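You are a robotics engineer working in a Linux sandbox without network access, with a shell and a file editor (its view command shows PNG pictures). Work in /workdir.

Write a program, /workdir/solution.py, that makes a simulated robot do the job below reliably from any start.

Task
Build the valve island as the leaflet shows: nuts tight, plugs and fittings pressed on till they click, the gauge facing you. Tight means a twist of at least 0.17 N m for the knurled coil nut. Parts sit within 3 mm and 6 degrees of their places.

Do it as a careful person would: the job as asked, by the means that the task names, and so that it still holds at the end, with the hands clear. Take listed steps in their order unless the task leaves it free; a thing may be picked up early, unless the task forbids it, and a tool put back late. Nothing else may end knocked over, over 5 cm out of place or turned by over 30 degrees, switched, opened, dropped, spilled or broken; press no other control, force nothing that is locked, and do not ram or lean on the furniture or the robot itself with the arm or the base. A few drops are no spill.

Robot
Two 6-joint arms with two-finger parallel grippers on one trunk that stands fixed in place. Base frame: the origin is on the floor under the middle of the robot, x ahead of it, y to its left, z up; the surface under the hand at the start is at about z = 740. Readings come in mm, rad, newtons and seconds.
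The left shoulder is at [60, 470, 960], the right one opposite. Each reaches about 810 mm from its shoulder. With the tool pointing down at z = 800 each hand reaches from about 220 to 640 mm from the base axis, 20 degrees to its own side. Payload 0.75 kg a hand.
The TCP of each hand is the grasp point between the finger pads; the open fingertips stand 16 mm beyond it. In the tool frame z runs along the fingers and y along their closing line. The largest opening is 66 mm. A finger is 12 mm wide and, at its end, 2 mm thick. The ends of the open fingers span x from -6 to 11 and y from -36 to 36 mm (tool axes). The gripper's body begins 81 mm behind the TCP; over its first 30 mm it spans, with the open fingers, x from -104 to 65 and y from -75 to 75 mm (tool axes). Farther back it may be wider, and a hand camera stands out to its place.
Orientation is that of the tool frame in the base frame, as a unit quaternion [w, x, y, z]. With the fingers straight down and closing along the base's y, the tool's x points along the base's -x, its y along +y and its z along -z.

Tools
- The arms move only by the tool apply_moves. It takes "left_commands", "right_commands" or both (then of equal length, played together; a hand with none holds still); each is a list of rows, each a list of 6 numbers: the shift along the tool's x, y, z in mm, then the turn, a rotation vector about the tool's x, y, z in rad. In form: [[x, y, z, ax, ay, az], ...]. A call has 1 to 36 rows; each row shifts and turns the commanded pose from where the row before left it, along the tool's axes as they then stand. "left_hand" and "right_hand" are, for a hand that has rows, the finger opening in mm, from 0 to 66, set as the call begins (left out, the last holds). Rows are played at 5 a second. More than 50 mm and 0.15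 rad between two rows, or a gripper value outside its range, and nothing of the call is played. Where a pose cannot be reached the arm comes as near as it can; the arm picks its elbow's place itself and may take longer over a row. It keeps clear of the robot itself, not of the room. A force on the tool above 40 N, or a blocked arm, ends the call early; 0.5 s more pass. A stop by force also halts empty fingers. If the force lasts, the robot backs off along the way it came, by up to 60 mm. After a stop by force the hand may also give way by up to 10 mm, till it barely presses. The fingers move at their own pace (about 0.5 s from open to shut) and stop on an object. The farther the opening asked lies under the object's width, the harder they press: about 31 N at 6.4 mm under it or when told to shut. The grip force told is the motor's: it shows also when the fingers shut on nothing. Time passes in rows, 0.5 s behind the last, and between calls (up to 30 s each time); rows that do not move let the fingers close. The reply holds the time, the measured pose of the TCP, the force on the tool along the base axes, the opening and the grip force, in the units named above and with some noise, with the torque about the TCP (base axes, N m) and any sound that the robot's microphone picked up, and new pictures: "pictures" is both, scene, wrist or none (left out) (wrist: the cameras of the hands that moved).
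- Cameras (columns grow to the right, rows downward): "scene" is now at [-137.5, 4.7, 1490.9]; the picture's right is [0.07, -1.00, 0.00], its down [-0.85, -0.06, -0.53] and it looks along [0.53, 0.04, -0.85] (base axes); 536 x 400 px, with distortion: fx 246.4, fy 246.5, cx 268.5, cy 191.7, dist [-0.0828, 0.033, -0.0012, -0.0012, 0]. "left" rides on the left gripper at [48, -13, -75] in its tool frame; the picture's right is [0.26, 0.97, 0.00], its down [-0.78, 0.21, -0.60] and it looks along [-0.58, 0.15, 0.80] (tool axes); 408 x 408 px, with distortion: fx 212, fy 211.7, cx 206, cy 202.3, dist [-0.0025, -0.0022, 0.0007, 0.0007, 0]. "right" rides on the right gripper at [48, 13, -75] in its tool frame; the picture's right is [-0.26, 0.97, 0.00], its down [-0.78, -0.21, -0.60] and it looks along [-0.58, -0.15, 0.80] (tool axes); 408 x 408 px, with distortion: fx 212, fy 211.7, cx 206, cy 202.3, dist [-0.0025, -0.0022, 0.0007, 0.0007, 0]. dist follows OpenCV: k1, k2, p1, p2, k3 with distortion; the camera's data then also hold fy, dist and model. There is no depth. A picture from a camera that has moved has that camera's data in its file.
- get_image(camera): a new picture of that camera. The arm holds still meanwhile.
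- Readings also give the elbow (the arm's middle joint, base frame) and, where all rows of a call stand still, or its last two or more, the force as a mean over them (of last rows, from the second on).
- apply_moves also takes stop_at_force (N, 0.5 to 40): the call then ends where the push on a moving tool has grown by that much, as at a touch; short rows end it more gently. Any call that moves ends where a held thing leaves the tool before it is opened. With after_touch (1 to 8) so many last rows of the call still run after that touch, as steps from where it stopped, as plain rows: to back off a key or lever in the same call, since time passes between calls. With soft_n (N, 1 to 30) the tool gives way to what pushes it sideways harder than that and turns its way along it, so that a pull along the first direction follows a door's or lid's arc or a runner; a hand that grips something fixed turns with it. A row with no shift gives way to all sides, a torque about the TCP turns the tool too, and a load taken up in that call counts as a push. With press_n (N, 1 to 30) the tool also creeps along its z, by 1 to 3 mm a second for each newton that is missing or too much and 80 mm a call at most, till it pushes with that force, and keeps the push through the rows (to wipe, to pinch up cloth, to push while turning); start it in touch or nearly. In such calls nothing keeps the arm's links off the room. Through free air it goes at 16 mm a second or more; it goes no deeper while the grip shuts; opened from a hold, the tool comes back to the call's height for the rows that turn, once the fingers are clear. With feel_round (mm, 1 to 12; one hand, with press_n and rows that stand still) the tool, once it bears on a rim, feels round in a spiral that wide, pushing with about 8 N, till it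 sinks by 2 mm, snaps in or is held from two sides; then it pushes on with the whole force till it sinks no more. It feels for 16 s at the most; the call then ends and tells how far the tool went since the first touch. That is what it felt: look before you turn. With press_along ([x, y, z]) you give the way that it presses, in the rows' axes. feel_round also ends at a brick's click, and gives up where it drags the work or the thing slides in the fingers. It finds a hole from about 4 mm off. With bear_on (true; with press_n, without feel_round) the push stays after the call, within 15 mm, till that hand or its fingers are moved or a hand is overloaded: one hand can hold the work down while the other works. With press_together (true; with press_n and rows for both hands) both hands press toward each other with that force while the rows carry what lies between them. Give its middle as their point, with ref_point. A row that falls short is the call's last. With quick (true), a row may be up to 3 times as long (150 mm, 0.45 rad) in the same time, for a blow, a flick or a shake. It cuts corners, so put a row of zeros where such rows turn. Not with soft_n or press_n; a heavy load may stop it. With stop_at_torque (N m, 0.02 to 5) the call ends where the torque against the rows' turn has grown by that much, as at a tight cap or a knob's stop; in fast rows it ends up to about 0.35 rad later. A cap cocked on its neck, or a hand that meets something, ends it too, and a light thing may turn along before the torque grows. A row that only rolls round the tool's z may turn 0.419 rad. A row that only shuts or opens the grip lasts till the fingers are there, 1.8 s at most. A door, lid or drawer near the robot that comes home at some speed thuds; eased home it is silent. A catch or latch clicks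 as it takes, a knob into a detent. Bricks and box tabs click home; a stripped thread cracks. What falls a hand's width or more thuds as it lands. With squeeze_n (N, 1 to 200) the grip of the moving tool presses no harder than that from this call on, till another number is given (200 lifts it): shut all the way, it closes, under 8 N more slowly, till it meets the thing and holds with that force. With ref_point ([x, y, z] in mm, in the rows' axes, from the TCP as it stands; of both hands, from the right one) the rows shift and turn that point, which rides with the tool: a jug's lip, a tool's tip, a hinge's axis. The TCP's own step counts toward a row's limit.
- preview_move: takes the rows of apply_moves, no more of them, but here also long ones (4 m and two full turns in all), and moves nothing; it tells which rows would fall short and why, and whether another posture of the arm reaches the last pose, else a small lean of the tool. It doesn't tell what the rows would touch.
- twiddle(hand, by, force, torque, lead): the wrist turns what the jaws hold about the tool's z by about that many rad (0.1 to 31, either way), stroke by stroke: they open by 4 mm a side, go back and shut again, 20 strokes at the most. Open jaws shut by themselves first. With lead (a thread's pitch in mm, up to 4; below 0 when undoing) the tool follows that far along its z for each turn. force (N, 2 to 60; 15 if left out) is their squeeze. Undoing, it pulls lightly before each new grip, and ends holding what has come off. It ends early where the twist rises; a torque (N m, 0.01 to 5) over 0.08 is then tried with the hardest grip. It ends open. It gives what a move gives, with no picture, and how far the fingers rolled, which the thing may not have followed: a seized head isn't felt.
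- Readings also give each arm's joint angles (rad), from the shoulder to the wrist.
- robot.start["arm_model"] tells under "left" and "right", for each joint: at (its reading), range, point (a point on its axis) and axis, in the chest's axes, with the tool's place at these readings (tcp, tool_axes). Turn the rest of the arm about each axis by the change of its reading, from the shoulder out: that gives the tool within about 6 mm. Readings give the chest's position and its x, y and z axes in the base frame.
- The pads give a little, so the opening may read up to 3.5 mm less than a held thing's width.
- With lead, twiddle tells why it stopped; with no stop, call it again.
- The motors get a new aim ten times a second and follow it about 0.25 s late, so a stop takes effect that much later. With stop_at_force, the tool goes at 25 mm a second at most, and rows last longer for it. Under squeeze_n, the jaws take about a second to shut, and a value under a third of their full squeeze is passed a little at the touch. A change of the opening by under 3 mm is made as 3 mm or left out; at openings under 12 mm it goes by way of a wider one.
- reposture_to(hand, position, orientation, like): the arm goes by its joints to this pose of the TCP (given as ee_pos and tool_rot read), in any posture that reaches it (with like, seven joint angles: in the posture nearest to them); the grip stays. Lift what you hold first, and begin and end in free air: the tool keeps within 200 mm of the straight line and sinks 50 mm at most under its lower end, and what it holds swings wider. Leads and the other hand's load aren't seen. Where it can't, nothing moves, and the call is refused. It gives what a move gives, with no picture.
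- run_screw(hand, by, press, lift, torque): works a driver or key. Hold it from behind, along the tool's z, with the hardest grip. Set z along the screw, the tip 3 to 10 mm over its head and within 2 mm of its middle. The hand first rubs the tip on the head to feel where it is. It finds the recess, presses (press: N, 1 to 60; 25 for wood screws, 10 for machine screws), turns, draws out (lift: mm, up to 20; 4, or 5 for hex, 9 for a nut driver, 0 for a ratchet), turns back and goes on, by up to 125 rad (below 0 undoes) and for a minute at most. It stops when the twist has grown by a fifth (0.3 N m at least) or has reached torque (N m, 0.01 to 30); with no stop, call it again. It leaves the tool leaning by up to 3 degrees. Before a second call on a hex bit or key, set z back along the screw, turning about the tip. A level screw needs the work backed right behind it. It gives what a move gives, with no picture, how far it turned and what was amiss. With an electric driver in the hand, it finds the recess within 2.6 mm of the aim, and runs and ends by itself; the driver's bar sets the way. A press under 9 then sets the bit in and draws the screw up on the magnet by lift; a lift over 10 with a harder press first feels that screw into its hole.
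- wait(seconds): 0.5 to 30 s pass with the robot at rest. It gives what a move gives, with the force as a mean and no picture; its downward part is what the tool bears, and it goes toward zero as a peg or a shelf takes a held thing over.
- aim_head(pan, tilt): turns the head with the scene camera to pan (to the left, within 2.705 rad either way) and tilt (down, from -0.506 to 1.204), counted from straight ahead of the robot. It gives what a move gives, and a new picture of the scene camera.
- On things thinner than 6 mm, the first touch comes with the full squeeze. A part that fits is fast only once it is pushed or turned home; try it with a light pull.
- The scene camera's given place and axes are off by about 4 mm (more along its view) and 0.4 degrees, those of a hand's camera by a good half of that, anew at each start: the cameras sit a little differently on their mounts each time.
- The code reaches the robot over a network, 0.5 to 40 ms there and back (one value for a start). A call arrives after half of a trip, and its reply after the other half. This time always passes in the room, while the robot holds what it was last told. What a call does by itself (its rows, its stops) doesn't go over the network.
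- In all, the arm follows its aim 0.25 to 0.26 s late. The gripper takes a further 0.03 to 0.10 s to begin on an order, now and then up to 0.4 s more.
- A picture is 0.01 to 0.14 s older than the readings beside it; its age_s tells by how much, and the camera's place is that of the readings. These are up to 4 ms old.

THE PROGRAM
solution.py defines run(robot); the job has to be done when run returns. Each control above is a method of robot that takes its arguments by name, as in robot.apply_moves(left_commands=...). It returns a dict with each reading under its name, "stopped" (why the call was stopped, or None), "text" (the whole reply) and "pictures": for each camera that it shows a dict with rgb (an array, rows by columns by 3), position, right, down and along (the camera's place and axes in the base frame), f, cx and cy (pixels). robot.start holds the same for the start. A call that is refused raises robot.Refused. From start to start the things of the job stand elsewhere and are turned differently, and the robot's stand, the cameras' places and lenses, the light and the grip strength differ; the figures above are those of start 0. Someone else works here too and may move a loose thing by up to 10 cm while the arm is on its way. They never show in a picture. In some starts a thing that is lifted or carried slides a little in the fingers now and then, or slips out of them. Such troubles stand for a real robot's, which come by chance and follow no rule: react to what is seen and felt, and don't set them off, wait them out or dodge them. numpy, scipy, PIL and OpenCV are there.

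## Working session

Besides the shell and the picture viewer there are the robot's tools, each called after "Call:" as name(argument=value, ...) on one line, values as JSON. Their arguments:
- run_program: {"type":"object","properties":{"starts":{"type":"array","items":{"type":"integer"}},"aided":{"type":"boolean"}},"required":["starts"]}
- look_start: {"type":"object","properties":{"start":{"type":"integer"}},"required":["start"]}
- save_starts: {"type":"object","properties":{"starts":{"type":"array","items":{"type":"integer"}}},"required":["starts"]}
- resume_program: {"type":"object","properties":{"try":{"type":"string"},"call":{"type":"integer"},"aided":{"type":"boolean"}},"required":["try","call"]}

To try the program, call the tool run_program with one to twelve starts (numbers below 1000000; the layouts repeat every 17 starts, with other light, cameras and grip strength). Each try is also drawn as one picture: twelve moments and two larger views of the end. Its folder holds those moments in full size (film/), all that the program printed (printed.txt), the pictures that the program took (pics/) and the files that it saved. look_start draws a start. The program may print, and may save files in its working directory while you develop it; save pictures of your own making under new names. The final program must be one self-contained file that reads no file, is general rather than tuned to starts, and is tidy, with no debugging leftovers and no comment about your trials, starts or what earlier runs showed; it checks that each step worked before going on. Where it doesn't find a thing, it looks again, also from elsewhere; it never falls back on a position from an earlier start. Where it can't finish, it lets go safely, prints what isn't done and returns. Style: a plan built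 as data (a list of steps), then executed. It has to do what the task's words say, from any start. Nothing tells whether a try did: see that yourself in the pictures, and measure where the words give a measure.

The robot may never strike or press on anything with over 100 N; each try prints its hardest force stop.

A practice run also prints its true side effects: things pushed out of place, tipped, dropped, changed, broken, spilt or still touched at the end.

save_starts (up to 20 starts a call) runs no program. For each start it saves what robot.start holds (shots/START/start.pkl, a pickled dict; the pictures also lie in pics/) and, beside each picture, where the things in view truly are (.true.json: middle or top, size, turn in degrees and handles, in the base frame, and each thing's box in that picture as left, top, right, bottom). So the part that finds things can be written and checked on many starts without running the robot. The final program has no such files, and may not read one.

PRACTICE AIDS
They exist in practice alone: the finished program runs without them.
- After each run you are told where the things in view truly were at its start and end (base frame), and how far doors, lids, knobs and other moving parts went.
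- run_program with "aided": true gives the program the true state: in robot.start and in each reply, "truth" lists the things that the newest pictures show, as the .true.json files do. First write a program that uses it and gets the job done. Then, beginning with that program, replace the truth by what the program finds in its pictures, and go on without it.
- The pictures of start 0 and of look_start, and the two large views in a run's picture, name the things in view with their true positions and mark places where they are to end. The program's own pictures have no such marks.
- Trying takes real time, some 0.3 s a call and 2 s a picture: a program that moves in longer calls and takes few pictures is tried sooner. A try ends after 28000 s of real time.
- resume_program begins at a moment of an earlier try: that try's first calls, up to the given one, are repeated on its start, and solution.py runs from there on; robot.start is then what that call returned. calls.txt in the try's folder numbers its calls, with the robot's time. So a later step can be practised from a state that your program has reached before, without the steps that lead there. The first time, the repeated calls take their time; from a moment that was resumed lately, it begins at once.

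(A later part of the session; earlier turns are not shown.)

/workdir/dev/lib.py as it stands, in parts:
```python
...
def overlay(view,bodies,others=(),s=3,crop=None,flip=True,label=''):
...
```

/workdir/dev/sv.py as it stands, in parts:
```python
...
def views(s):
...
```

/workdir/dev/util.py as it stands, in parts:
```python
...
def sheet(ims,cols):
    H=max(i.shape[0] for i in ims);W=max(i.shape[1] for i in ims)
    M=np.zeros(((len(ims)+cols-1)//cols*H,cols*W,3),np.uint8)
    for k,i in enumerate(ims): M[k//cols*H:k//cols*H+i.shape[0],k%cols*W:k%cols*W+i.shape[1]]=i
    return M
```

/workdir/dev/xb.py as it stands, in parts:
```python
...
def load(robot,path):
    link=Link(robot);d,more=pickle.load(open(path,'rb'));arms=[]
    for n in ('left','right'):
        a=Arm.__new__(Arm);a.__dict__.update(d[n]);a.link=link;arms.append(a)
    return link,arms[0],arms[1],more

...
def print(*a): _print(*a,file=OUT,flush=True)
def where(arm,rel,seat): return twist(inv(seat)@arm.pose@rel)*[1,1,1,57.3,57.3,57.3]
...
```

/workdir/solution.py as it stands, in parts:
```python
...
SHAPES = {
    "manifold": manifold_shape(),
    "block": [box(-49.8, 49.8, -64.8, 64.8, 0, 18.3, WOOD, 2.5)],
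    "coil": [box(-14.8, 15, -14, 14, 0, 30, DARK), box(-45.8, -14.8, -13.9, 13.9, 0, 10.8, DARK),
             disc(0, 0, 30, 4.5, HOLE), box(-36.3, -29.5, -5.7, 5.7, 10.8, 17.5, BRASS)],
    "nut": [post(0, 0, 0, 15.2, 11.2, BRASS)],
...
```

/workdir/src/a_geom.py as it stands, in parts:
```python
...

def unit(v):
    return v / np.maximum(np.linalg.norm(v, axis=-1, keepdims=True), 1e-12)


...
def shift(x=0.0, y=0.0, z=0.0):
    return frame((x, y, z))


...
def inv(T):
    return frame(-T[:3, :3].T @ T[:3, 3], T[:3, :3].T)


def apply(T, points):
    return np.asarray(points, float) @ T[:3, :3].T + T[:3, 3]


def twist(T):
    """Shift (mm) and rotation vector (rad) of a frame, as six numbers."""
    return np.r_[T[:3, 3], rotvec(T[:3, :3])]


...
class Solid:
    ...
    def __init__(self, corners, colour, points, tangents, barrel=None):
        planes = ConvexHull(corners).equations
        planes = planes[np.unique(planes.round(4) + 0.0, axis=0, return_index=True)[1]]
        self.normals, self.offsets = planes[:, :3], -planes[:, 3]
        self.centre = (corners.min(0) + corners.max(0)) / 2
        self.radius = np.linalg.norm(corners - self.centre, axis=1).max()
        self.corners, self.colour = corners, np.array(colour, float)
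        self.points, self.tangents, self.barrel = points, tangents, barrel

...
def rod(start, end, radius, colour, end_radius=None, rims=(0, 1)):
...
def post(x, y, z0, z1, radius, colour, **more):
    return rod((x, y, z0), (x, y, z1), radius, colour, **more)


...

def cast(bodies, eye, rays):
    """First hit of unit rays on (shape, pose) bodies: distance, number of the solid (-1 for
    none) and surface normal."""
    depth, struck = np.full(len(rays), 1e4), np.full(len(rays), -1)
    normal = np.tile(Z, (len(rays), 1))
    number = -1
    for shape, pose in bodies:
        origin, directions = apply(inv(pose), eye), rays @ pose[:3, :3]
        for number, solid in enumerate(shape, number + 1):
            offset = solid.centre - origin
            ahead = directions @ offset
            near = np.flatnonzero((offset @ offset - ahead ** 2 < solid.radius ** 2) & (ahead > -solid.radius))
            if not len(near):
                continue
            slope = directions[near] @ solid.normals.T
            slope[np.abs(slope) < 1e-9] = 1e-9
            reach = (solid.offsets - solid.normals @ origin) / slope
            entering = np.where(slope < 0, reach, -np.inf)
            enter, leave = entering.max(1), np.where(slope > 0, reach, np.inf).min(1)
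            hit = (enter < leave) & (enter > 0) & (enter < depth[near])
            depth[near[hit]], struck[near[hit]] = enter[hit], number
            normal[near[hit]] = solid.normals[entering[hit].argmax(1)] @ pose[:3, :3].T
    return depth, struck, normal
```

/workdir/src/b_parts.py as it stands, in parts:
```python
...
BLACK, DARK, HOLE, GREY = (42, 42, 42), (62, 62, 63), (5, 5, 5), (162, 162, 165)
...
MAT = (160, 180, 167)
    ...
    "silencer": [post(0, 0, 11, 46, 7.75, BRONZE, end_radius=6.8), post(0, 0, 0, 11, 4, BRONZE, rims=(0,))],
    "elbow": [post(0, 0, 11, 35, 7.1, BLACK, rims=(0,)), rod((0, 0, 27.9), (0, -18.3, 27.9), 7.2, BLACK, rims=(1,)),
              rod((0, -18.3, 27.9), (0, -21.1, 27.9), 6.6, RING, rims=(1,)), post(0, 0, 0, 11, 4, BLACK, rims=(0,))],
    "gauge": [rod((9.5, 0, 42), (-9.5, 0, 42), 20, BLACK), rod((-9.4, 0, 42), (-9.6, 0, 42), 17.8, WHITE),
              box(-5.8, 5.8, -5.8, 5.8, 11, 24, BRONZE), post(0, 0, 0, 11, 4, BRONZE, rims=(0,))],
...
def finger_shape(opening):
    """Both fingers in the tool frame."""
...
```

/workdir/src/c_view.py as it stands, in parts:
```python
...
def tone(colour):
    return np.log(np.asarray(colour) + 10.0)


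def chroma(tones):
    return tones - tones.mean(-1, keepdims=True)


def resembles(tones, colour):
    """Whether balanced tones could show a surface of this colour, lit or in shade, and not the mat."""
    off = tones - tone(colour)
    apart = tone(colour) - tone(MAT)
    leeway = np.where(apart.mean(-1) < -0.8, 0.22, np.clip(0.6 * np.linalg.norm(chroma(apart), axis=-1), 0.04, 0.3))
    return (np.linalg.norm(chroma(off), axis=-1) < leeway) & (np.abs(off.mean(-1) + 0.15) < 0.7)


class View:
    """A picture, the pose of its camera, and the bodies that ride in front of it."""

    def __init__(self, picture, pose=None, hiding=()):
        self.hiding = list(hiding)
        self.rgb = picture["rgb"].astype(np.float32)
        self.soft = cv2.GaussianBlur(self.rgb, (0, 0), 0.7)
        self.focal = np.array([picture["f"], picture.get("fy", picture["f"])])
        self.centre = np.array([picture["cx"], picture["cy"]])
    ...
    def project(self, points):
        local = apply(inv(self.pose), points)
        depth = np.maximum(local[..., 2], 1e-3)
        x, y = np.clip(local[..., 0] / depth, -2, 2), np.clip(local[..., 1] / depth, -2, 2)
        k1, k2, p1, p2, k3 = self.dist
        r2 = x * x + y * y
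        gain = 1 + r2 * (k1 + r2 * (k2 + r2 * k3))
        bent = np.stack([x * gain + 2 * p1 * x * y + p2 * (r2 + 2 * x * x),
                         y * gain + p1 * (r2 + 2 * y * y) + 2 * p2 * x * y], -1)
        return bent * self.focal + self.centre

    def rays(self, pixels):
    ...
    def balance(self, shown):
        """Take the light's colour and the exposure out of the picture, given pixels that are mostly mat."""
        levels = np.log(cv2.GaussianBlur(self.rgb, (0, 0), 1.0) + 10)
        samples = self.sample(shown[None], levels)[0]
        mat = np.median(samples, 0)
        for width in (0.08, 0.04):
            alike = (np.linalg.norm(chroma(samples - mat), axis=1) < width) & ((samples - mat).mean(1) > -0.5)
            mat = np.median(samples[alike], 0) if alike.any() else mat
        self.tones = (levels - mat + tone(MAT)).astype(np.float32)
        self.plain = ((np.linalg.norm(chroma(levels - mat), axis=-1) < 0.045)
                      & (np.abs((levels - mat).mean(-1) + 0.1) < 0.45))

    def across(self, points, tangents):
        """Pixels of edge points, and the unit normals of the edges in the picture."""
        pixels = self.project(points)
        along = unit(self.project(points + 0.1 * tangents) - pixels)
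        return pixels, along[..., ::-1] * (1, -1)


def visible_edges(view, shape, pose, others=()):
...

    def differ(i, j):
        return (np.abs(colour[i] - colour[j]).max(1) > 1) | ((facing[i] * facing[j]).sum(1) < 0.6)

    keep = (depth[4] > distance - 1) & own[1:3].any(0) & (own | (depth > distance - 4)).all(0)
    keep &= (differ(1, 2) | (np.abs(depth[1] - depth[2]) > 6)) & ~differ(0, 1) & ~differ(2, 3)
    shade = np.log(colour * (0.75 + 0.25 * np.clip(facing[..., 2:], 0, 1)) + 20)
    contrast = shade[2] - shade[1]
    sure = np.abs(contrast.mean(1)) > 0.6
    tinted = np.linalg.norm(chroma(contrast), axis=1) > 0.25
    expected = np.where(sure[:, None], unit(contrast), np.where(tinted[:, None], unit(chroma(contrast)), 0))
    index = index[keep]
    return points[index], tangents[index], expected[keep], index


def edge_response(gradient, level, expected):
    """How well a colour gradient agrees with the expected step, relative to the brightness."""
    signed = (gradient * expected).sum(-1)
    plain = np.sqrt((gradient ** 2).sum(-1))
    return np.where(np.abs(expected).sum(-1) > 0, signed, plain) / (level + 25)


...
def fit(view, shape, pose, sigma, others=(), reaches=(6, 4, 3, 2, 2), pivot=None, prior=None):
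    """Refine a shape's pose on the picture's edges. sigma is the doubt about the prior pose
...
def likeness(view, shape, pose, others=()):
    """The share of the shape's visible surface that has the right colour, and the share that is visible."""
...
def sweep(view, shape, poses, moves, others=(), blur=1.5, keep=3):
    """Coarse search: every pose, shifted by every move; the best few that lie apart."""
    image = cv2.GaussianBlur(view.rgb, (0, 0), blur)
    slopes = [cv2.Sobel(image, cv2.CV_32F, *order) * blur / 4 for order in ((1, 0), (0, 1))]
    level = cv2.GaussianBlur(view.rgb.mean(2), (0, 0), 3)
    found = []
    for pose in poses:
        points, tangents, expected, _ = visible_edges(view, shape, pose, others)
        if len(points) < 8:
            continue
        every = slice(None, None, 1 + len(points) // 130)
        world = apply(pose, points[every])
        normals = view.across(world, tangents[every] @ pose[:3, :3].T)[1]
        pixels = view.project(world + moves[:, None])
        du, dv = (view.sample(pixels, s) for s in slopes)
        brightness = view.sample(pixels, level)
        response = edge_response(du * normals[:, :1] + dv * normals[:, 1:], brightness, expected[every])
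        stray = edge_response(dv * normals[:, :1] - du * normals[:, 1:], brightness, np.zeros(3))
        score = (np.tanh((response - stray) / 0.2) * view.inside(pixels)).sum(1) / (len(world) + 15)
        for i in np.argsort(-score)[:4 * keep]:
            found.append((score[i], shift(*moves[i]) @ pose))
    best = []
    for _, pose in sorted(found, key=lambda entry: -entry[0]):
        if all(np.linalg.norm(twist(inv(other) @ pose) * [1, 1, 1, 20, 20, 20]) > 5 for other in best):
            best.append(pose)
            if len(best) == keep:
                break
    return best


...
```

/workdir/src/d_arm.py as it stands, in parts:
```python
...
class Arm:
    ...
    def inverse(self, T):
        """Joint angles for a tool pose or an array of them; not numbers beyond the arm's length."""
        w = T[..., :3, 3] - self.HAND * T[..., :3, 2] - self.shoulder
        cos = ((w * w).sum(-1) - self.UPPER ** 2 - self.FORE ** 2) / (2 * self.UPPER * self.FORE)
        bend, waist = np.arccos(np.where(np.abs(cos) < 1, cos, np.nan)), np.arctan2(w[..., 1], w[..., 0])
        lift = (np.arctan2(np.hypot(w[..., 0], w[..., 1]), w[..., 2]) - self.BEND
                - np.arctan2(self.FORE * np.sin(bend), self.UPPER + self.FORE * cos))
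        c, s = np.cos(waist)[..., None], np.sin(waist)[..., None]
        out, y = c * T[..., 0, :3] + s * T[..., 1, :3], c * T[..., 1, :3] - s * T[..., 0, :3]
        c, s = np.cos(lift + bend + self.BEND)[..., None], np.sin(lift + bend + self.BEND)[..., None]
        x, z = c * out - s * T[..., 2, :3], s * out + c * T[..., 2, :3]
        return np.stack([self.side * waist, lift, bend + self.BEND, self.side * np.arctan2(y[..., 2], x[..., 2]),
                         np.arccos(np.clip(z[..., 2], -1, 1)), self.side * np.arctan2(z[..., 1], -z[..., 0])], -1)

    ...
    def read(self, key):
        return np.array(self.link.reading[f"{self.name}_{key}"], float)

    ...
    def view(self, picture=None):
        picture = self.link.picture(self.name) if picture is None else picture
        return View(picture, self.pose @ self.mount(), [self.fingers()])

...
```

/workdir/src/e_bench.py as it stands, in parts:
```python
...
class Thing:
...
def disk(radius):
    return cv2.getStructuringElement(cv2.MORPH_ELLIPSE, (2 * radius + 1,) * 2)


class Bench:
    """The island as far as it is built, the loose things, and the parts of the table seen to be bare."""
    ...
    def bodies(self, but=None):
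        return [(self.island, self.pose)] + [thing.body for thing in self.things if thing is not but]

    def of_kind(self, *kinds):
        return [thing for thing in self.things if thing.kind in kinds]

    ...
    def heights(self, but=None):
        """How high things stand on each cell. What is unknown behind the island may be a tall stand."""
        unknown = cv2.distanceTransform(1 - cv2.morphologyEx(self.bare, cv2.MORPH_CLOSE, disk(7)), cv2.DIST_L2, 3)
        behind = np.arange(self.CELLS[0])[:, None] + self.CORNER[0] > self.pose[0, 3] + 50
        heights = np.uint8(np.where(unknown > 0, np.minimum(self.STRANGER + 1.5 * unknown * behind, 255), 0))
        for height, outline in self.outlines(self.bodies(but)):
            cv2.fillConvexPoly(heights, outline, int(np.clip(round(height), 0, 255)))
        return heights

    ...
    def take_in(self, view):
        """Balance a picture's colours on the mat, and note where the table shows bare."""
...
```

View /workdir/tmp/m.png

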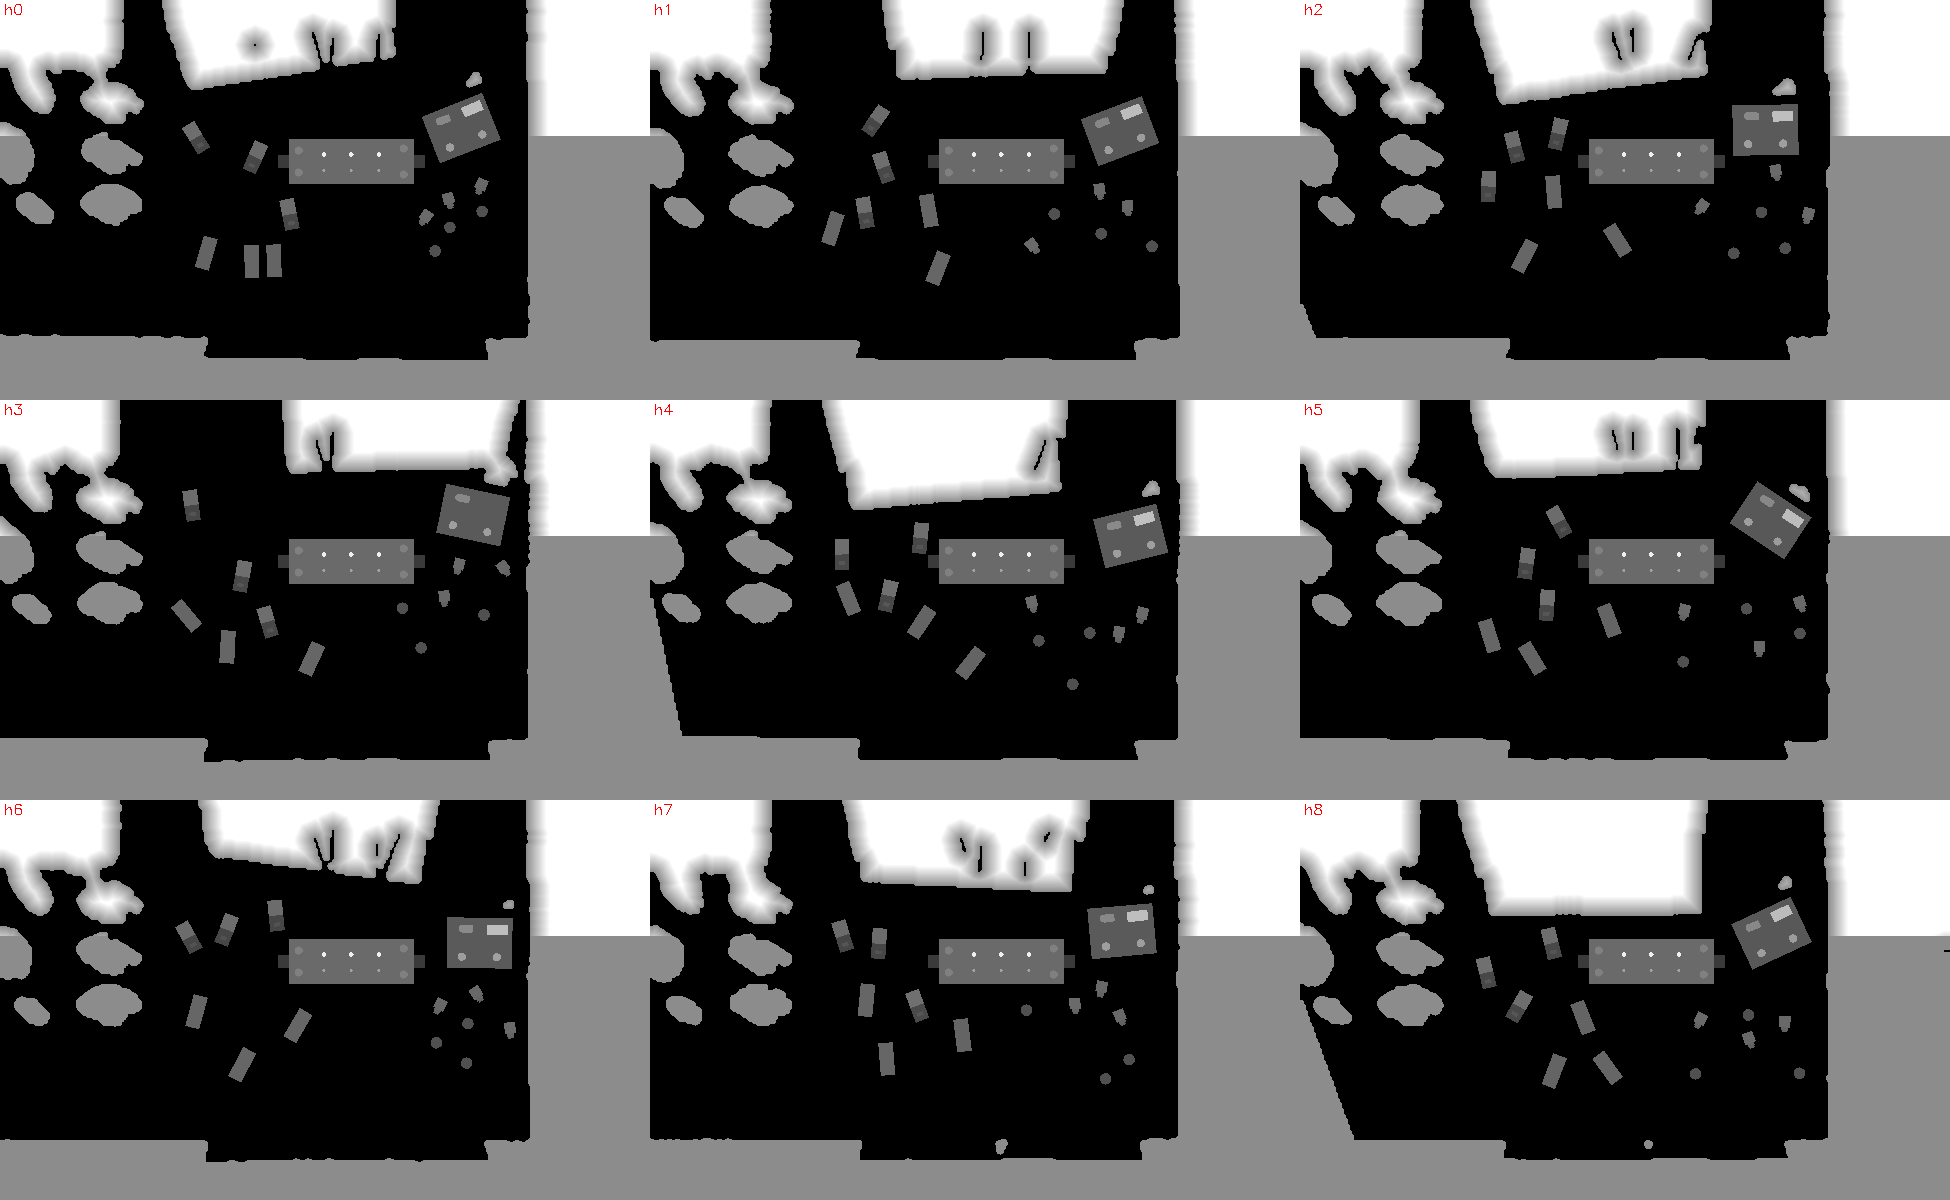

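```bash
cd /workdir && python -m cProfile -o tmp/prof tmp/t.py 3 | cut -c1-120 | head -70; python -c "
import pstats;pstats.Stats('tmp/prof').sort_stats('tottime').print_stats(14)" | cut -c1-150 | tail -22; nproc; python -c "
import numpy as np;np.show_config()" | grep -i -A3 blas | head; env | grep -i thread
```

```text
manifold 0.8614457831325302 572 [577.08 -42.29 767.6 ] 0.2665865260396702
3 (array([577.08, -42.29, 767.6 ]), np.float64(0.3)) 2.8
  match coil 0.84 (array([471.  , 119.22, 740.38]), 17, 0)
  match coil 1.0 (array([562.3 , 162.69, 740.05]), -10, 0)
  match coil 0.97 (array([704.46, 269.3 , 739.34]), 8, 0)
  match green valve 0.87 (array([479.38, 286.03, 739.66]), 40, 0)
  match plug 0.1 (array([556.25, 164.25, 739.96]), -98, 0)
  match plug 0.33 (array([446.9 , 119.87, 739.96]), 108, 0)
  match plug 0.45 (array([527.32, 168.26, 739.98]), 169, 0)
  match red valve 0.9 (array([420.35, 193.67, 739.65]), -3, 1)
  match block 0.89 (array([ 670.  , -296.44,  740.91]), -12, 0)
  match elbow 0.21 (array([ 635.04, -324.49,  747.65]), 80, 0)
  match elbow 0.17 (array([ 649.51, -256.24,  748.03]), 77, 0)
  match elbow 0.1 (array([ 685.65, -338.  ,  747.85]), -10, 0)
  match elbow 0.72 (array([ 705.03, -268.  ,  748.14]), -12, 0)
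  match gauge 0.16 (array([ 639.79, -327.7 ,  747.72]), 82, 0)
  match gauge 0.1 (array([ 648.6 , -257.58,  747.91]), -14, 0)
  match gauge 0.36 (array([ 687.61, -335.72,  747.81]), 168, 0)
  match gauge 0.18 (array([ 704.82, -268.1 ,  748.56]), -18, 0)
  match nut 0.94 (array([ 404.4 , -192.22,  739.92]), 0, 0)
  match nut 0.88 (array([ 470.1 , -317.99,  740.22]), 0, 0)
  match plug 0.89 (array([ 572.35, -268.36,  740.05]), -14, 0)
  match plug 0.84 (array([ 507.94, -238.18,  739.8 ]), 5, 0)
  match plug 0.85 (array([ 566.57, -355.69,  739.94]), 34, 0)
  match silencer 0.97 (array([ 635.74, -324.71,  747.43]), -12, 1)
  match silencer 0.98 (array([ 649.61, -256.24,  747.83]), -12, 1)
  match blue valve 0.85 (array([395.09,  20.38, 739.32]), -25, 1)
  match elbow 0.0 None
  match elbow 0.0 None
  match gauge 0.0 None
  match gauge 0.0 None
  match nut 1.0 (array([ 483.82, -155.06,  739.93]), 0, 0)
  match elbow 0.0 None
  match elbow 0.0 None
  match gauge 0.0 None
  match gauge 0.0 None
  match elbow 0.0 None
  match elbow 0.0 None
  match gauge 0.0 None
  match gauge 0.0 None
  match elbow 0.0 None
  match elbow 0.0 None
  match gauge 0.0 None
  match gauge 0.0 None
  match elbow 0.0 None
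  match elbow 0.0 None
  match gauge 0.0 None
  match gauge 0.0 None
  match elbow 0.08 (array([ 690.11, -335.44,  748.04]), 168, 0)
  match elbow 0.0 None
  match gauge 0.23 (array([ 689.43, -334.58,  748.16]), 167, 0)
  match gauge 0.0 None
  match elbow 0.03 (array([ 692.94, -333.15,  747.94]), 168, 0)
  match elbow 0.4 (array([ 701.01, -265.94,  748.18]), -12, 0)
  match gauge 0.26 (array([ 687.33, -335.22,  747.93]), -12, 0)
  match gauge 0.25 (array([ 702.48, -266.79,  748.35]), -101, 0)
   missing ['gauge'] off [] 0.6 11.8
         3061022 function calls (3045652 primitive calls) in 16.531 seconds

   Ordered by: internal time
   List reduced from 2387 to 14 due to restriction <14>

   ncalls  tottime  percall  cumtime  percall filename:lineno(function)
    54376    3.176    0.000    3.176    0.000 {method 'reduce' of 'numpy.ufunc' objects}
      944    2.277    0.002    3.785    0.004 /workdir/src/a_geom.py:185(cast)
       55    1.166    0.021   10.086    0.183 /workdir/src/c_view.py:212(sweep)
     6500    1.156    0.000    2.072    0.000 /workdir/src/c_view.py:39(project)
    23422    0.631    0.000    0.644    0.000 /workdir/src/a_geom.py:60(apply)
     2793    0.511    0.000    0.511    0.000 {remap}
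     1342    0.497    0.000    1.811    0.001 /workdir/src/c_view.py:131(edge_response)
        1    0.311    0.311    0.311    0.311 {built-in method _pickle.load}
      769    0.292    0.000    6.043    0.008 /workdir/src/c_view.py:99(visible_edges)
      132    0.252    0.002    0.252    0.002 {GaussianBlur}
      864    0.245    0.000    0.245    0.000 {undistortPoints}
    21641    0.205    0.000    0.412    0.000 /workdir/src/a_geom.py:56(inv)
      110    0.165    0.001    3.340    0.030 /workdir/src/c_view.py:165(fit)


2
    "blas": {
      "name": "scipy-openblas",
      "found": true,
      "version": "0.3.30",
      "detection method": "pkgconfig",
      "openblas configuration": "OpenBLAS 0.3.30  USE64BITINT DYNAMIC_ARCH NO_AFFINITY Haswell MAX_THREADS=64",
      "pc file directory": "/project/.openblas"
    },
numpy/__config__.py:155: UserWarning: Install `pyyaml` for better output
  warnings.warn("Install `pyyaml` for better output", stacklevel=1)
```

```bash
cd /workdir && python - <<'E'
p='src/a_geom.py';s=open(p).read()
a=s.index("def cast(")
s=s[:a]+'''def cast(bodies, eye, rays):
    """First hit of unit rays on (shape, pose) bodies: distance, number of the solid (-1 for
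    none) and surface normal."""
    depth, struck = np.full(len(rays), 1e4), np.full(len(rays), -1)
    normal = np.tile(Z, (len(rays), 1))
    solids = [(solid, pose) for shape, pose in bodies for solid in shape]
    if not solids:
        return depth, struck, normal
    rays = np.ascontiguousarray(rays.T, np.float32)
    centres = np.vstack([apply(pose, [solid.centre for solid in shape]) for shape, pose in bodies]) - eye
    beyond = (centres ** 2).sum(1) - np.array([solid.radius for solid, _ in solids]) ** 2
    close = np.float32(centres) @ rays > np.where(beyond > 0, np.sqrt(np.abs(beyond)), -1e4)[:, None]
    for number in np.flatnonzero(close.any(1)):
        solid, pose = solids[number]
        near, normals = np.flatnonzero(close[number]), solid.normals @ pose[:3, :3].T
        slope = np.float32(normals) @ rays[:, near] + 1e-12
        reach = np.float32(solid.offsets + normals @ (pose[:3, 3] - eye))[:, None] / slope
        entering = np.where(slope < 0, reach, -np.inf)
        enter, leave = entering.max(0), np.where(slope > 0, reach, np.inf).min(0)
        hit = (enter < leave) & (enter > 0) & (enter < depth[near])
        depth[near[hit]], struck[near[hit]] = enter[hit], number
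        normal[near[hit]] = normals[entering[:, hit].argmax(0)]
    return depth, struck, normal
'''
s=s.replace('''def unit(v):
    return v / np.maximum(np.linalg.norm(v, axis=-1, keepdims=True), 1e-12)
''','''def dot(a, b):
    return np.einsum("...i,...i", a, b)


def norm(v):
    return np.sqrt(dot(v, v))


def unit(v):
    return v / np.maximum(norm(v), 1e-12)[..., None]
''')
s=s.replace("np.linalg.norm(corners - self.centre, axis=1)","norm(corners - self.centre)").replace("np.linalg.norm(","norm(")
open(p,'w').write(s)
p='src/c_view.py';s=open(p).read()
s=s.replace("    return tones - tones.mean(-1, keepdims=True)\n","    return tones - lightness(tones)[..., None]\n")
s=s.replace("def chroma(tones):","def lightness(tones):\n    return (tones[..., 0] + tones[..., 1] + tones[..., 2]) / 3\n\n\ndef chroma(tones):")
import re
s=s.replace("apart.mean(-1)","lightness(apart)").replace("off.mean(-1)","lightness(off)").replace("(samples - mat).mean(1)","lightness(samples - mat)").replace("(levels - mat).mean(-1)","lightness(levels - mat)").replace("contrast.mean(1)","lightness(contrast)").replace("view.rgb.mean(2)","lightness(view.rgb)")
s=re.sub(r", axis=-?1\)",")",s).replace("np.linalg.norm(","norm(")
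s=s.replace('''        return np.all((pixels > margin) & (pixels < (width - 1 - margin, height - 1 - margin)))''','''        u, v = pixels[..., 0], pixels[..., 1]
        return (u > margin) & (v > margin) & (u < width - 1 - margin) & (v < height - 1 - margin)''')
s=s.replace('''    signed = (gradient * expected).sum(-1)
    plain = np.sqrt((gradient ** 2).sum(-1))
    return np.where(np.abs(expected).sum(-1) > 0, signed, plain) / (level + 25)''','''    return np.where(norm(expected) > 0, dot(gradient, expected), norm(gradient)) / (level + 25)''')
s=s.replace("((facing[i] * facing[j]).sum(1) < 0.6)","(dot(facing[i], facing[j]) < 0.6)").replace("(np.abs(colour[i] - colour[j]).max(1) > 1)","(norm(colour[i] - colour[j]) > 1)")
s=s.replace('''        local = apply(inv(self.pose), points)
        depth = np.maximum(local[..., 2], 1e-3)
        x, y = np.clip(local[..., 0] / depth, -2, 2), np.clip(local[..., 1] / depth, -2, 2)
''','''        x, y, depth = self.pose[:3, :3].T @ (np.reshape(points, (-1, 3)) - self.pose[:3, 3]).T
        depth = np.maximum(depth, 1e-3)
        x, y = np.clip(x / depth, -2, 2), np.clip(y / depth, -2, 2)
''').replace('''        bent = np.stack([x * gain + 2 * p1 * x * y + p2 * (r2 + 2 * x * x),
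                         y * gain + p1 * (r2 + 2 * y * y) + 2 * p2 * x * y], -1)
        return bent * self.focal + self.centre
''','''        gain += 2 * (p1 * y + p2 * x)
        u, v = (x * gain + p2 * r2) * self.focal[0] + self.centre[0], (y * gain + p1 * r2) * self.focal[1] + self.centre[1]
        return np.stack([u, v], -1).reshape(np.shape(points)[:-1] + (2,))
''')
s=s.replace("stray = edge_response(dv * normals[:, :1] - du * normals[:, 1:], brightness, np.zeros(3))","stray = norm(dv * normals[:, :1] - du * normals[:, 1:]) / (brightness + 25)")
s=s.replace("normals = view.across(world, tangents[every] @ pose[:3, :3].T)[1]","normals = np.float32(view.across(world, tangents[every] @ pose[:3, :3].T)[1])").replace("brightness, expected[every])","brightness, np.float32(expected[every]))")
open(p,'w').write(s)
p='src/e_bench.py';s=open(p).read()
s=s.replace("np.linalg.norm(","norm(")
s=s.replace('''        unknown = cv2.distanceTransform(1 - cv2.morphologyEx(self.bare, cv2.MORPH_CLOSE, disk(7)), cv2.DIST_L2, 3)
''','''        solid = cv2.morphologyEx(cv2.morphologyEx(self.bare, cv2.MORPH_CLOSE, disk(5)), cv2.MORPH_OPEN, disk(8))
        unknown = cv2.distanceTransform(1 - solid, cv2.DIST_L2, 3)
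''')
open(p,'w').write(s)
p='src/d_arm.py';s=open(p).read()
s=s.replace("np.linalg.norm(","norm(").replace("(w * w).sum(-1)","dot(w, w)")
open(p,'w').write(s)
E
grep -n "norm(" src/c_view.py | cut -c1-160
python -m cProfile -o tmp/prof tmp/t.py 3 | tail -1; python -c "
import pstats;pstats.Stats('tmp/prof').sort_stats('tottime').print_stats(10)" | cut -c1-150 | tail -14
cat > tmp/g.py <<'E'
exec(open('/workdir/dev/sv.py').read())
def note(*a): print(*a)
V=pickle.load(open('tmp/views.pkl','rb'));ims=[]
for s in (3,2,0,5):
    b=Bench(M,[]);b.bare,th=pickle.load(open(f'tmp/bench{s}.pkl','rb'));b.things=[Thing(*t) for t in th if t[0] not in('gauge','elbow')]
    p,pose,op,tool=V[s][1][8];v=View(p,pose,[(finger_shape(op),tool)]);b.take_in(v)
    B=b.of_kind('block')[0]
    for kind,h in (('gauge',(28,-35,7)),('elbow',(28,35,7))):
        P=B.pose@shift(*h);f=fit(v,SHAPES[kind],P,(4,4,1.2,.7,.7,8),b.bodies()+v.hiding,(5,3,2,2))
        print(s,kind,f.share,f.count,twist(inv(P)@f.pose),likeness(v,SHAPES[kind],f.pose,b.bodies()+v.hiding))
        ims.append(overlay(v,[(SHAPES[kind],f.pose)],b.bodies()+v.hiding,6,12))
cv2.imwrite('tmp/m.png',sheet(ims,4))
E
python tmp/g.py
```

```text
21:    leeway = np.where(lightness(apart) < -0.8, 0.22, np.clip(0.6 * norm(chroma(apart)), 0.04, 0.3))
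22:    return (norm(chroma(off)) < leeway) & (np.abs(lightness(off) + 0.15) < 0.7)
91:            alike = (norm(chroma(samples - mat)) < width) & (lightness(samples - mat) > -0.5)
94:        self.plain = ((norm(chroma(levels - mat)) < 0.045)
120:    distance = norm(world[index] - eye)
123:        return (norm(colour[i] - colour[j]) > 1) | (dot(facing[i], facing[j]) < 0.6)
130:    tinted = norm(chroma(contrast)) > 0.25
138:    return np.where(norm(expected) > 0, dot(gradient, expected), norm(gradient)) / (level + 25)
232:        stray = norm(dv * normals[:, :1] - du * normals[:, 1:]) / (brightness + 25)
238:        if all(norm(twist(inv(other) @ pose) * [1, 1, 1, 20, 20, 20]) > 5 for other in best):
   missing ['gauge'] off [] 0.6 9.3

   ncalls  tottime  percall  cumtime  percall filename:lineno(function)
      944    1.480    0.002    2.021    0.002 /workdir/src/a_geom.py:193(cast)
     6500    1.280    0.000    1.713    0.000 /workdir/src/c_view.py:43(project)
       55    1.003    0.018    7.016    0.128 /workdir/src/c_view.py:215(sweep)
     2793    0.701    0.000    0.701    0.000 {remap}
    33360    0.650    0.000    0.650    0.000 {built-in method numpy._core._multiarray_umath.c_einsum}
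      769    0.342    0.000    4.615    0.006 /workdir/src/c_view.py:104(visible_edges)
      864    0.281    0.000    0.281    0.000 {undistortPoints}
      132    0.226    0.002    0.226    0.002 {GaussianBlur}
    28458    0.212    0.000    0.212    0.000 {method 'reduce' of 'numpy.ufunc' objects}
      110    0.194    0.002    2.999    0.027 /workdir/src/c_view.py:168(fit)


3 gauge 0.6883116883116883 53 [-2.17 -0.08 -0.42 -0.   -0.   -0.02] (np.float64(0.286144578313253), np.float64(0.8601036269430051))
3 elbow 1.0 56 [ 0.38  0.11 -0.04 -0.   -0.   -0.  ] (np.float64(0.4721311475409836), np.float64(0.9501557632398754))
2 gauge 0.8285714285714286 58 [-0.4   0.18 -0.42  0.    0.    0.04] (np.float64(0.425), np.float64(0.989010989010989))
2 elbow 0.9305555555555556 67 [ 0.5   0.16 -0.05 -0.   -0.   -0.02] (np.float64(0.3941368078175896), np.float64(0.9623824451410659))
0 gauge 0.9078947368421053 69 [-0.46  0.   -0.45  0.    0.    0.02] (np.float64(0.7456140350877193), np.float64(0.9827586206896551))
0 elbow 1.0 82 [ 0.26 -0.18  0.09  0.   -0.   -0.01] (np.float64(0.3860294117647059), np.float64(0.9645390070921985))
5 gauge 0.9354838709677419 58 [-0.17  0.02 -0.45 -0.    0.    0.01] (np.float64(0.4434782608695652), np.float64(0.9857142857142858))
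5 elbow 0.9027777777777778 65 [ 0.18  0.07  0.04  0.   -0.    0.02] (np.float64(0.5311475409836065), np.float64(0.953125))
```

View /workdir/tmp/m.png

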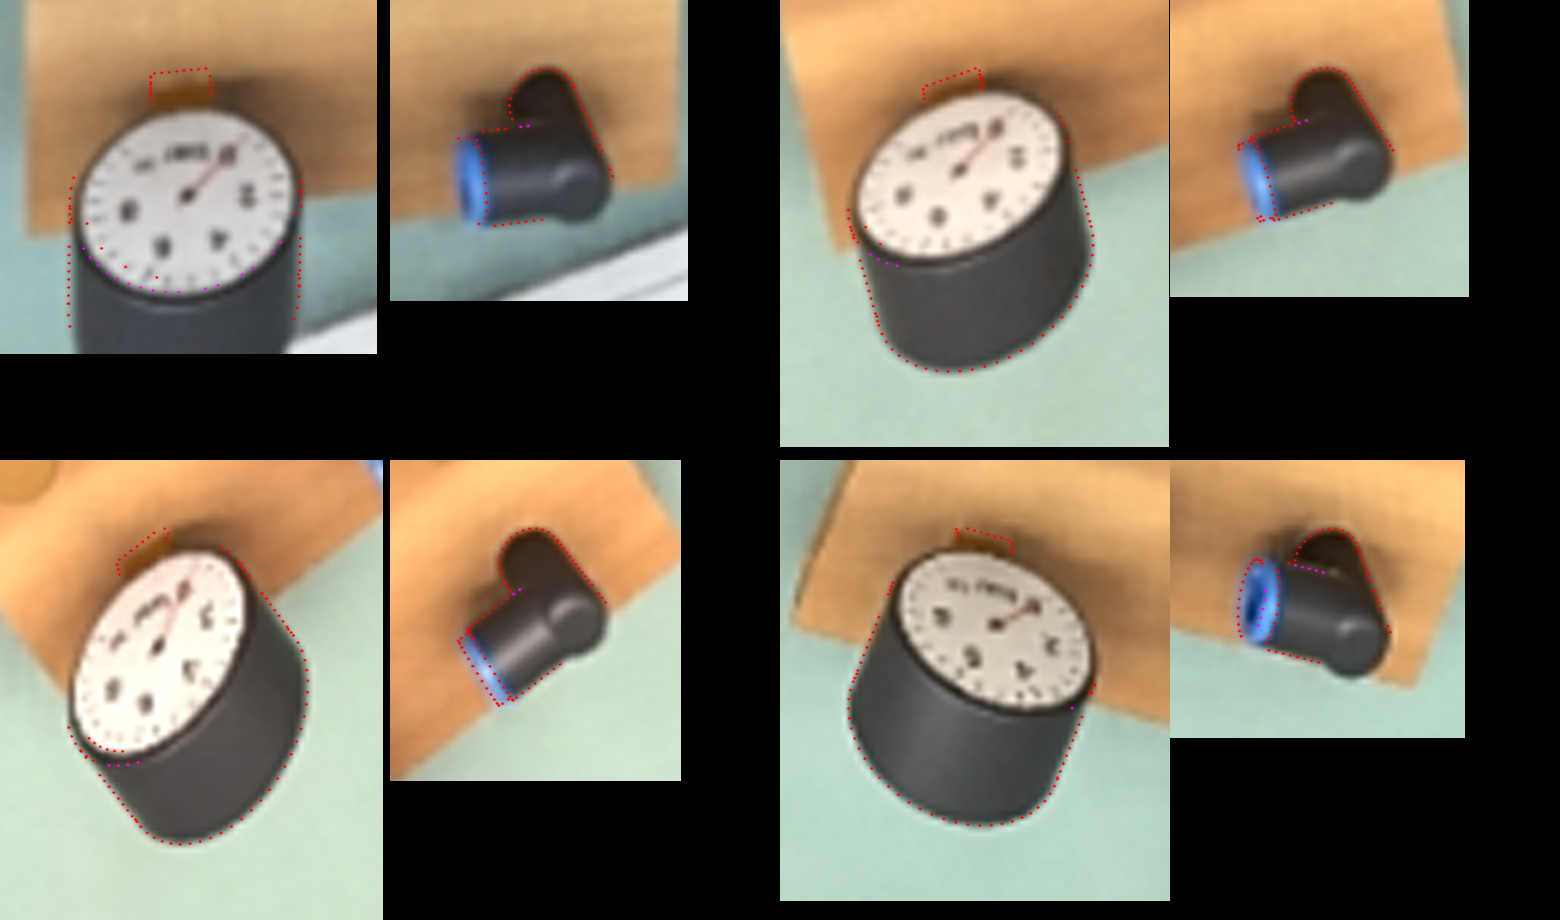

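```bash
cd /workdir && python - <<'E'
p='src/c_view.py';s=open(p).read()
a=s.index("    off = tones - tone(colour)");b=s.index("class View")
s=s[:a]+'''    off, apart = tones - tone(colour), tone(colour) - tone(MAT)
    miss, dark = norm(chroma(off)), lightness(apart) < -0.8
    leeway = np.where(dark, 0.22, np.minimum(np.clip(0.6 * norm(chroma(apart)), 0.13, 0.3), norm(chroma(off + apart))))
    return (miss < leeway) & (lightness(off) > -0.85) & (lightness(off) < 0.55)


'''+s[b:]
open(p,'w').write(s)
p='src/b_parts.py';s=open(p).read()
s=s.replace('''[post(0, 0, 11, 35, 7.1, BLACK, rims=(0,)), rod((0, 0, 27.9), (0, -18.3, 27.9), 7.2, BLACK, rims=(1,)),''','''[post(0, 0, 11, 35, 7.1, DARK, rims=(0,)), rod((0, 0, 27.9), (0, -18.3, 27.9), 7.2, DARK, rims=(1,)),''')
s=s.replace("post(0, 0, 0, 11, 4, BLACK, rims=(0,))]","post(0, 0, 0, 11, 4, DARK, rims=(0,))]").replace("(-9.5, 0, 42), 20, BLACK)","(-9.5, 0, 42), 20, DARK)")
open(p,'w').write(s)
E
python tmp/g.py; python tmp/t.py
```

```text
3 gauge 0.7012987012987013 54 [-2.17 -0.09 -0.41 -0.   -0.   -0.02] (np.float64(0.8042168674698795), np.float64(0.8601036269430051))
3 elbow 0.9682539682539683 61 [ 0.56  0.26 -0.09 -0.    0.   -0.02] (np.float64(0.5921052631578947), np.float64(0.95))
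2 gauge 0.8428571428571429 59 [-0.4   0.18 -0.42  0.    0.    0.04] (np.float64(0.9052924791086351), np.float64(0.9889807162534435))
2 elbow 0.9577464788732394 68 [ 0.74  0.31 -0.12 -0.    0.   -0.04] (np.float64(0.5566343042071198), np.float64(0.9626168224299065))
0 gauge 0.9078947368421053 69 [-0.47  0.01 -0.45  0.    0.    0.02] (np.float64(0.9327485380116959), np.float64(0.9827586206896551))
0 elbow 0.9146341463414634 75 [ 0.24 -0.18  0.13  0.   -0.   -0.01] (np.float64(0.5830258302583026), np.float64(0.9609929078014184))
5 gauge 0.9354838709677419 58 [-0.17  0.02 -0.45 -0.    0.    0.01] (np.float64(0.8202898550724638), np.float64(0.9857142857142858))
5 elbow 0.9154929577464789 65 [ 0.21  0.11  0.07  0.   -0.    0.01] (np.float64(0.5860927152317881), np.float64(0.9526813880126183))
0 (array([580.02, -51.52, 767.6 ]), np.float64(0.5)) 1.5
   missing [] off [] 0.5 6.2
1 (array([574.68, -50.45, 767.6 ]), np.float64(-0.1)) 1.2
   missing [] off [] 0.3 8.1
2 (array([572.99, -53.5 , 767.59]), np.float64(-0.3)) 1.1
   missing [] off [('coil', np.float64(3.5), 1)] 0.4 9.5
3 (array([577.08, -42.29, 767.6 ]), np.float64(0.3)) 1.8
   missing [] off [('gauge', np.float64(2.9), 0)] 0.7 8.3
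4 (array([574.89, -50.11, 767.61]), np.float64(-0.0)) 1.1
   missing [] off [] 0.4 7.8
5 (array([580.57, -46.35, 767.6 ]), np.float64(0.5)) 1.5
   missing [] off [] 0.4 5.4
6 (array([577.89, -50.85, 767.6 ]), np.float64(0.4)) 1.7
   missing [] off [] 0.6 9.0
7 (array([567.77, -47.36, 767.6 ]), np.float64(-0.0)) 1.0
   missing [] off [] 0.3 4.3
8 (array([575.62, -46.95, 767.6 ]), np.float64(-0.5)) 1.0
   missing [] off [] 0.4 5.9
```

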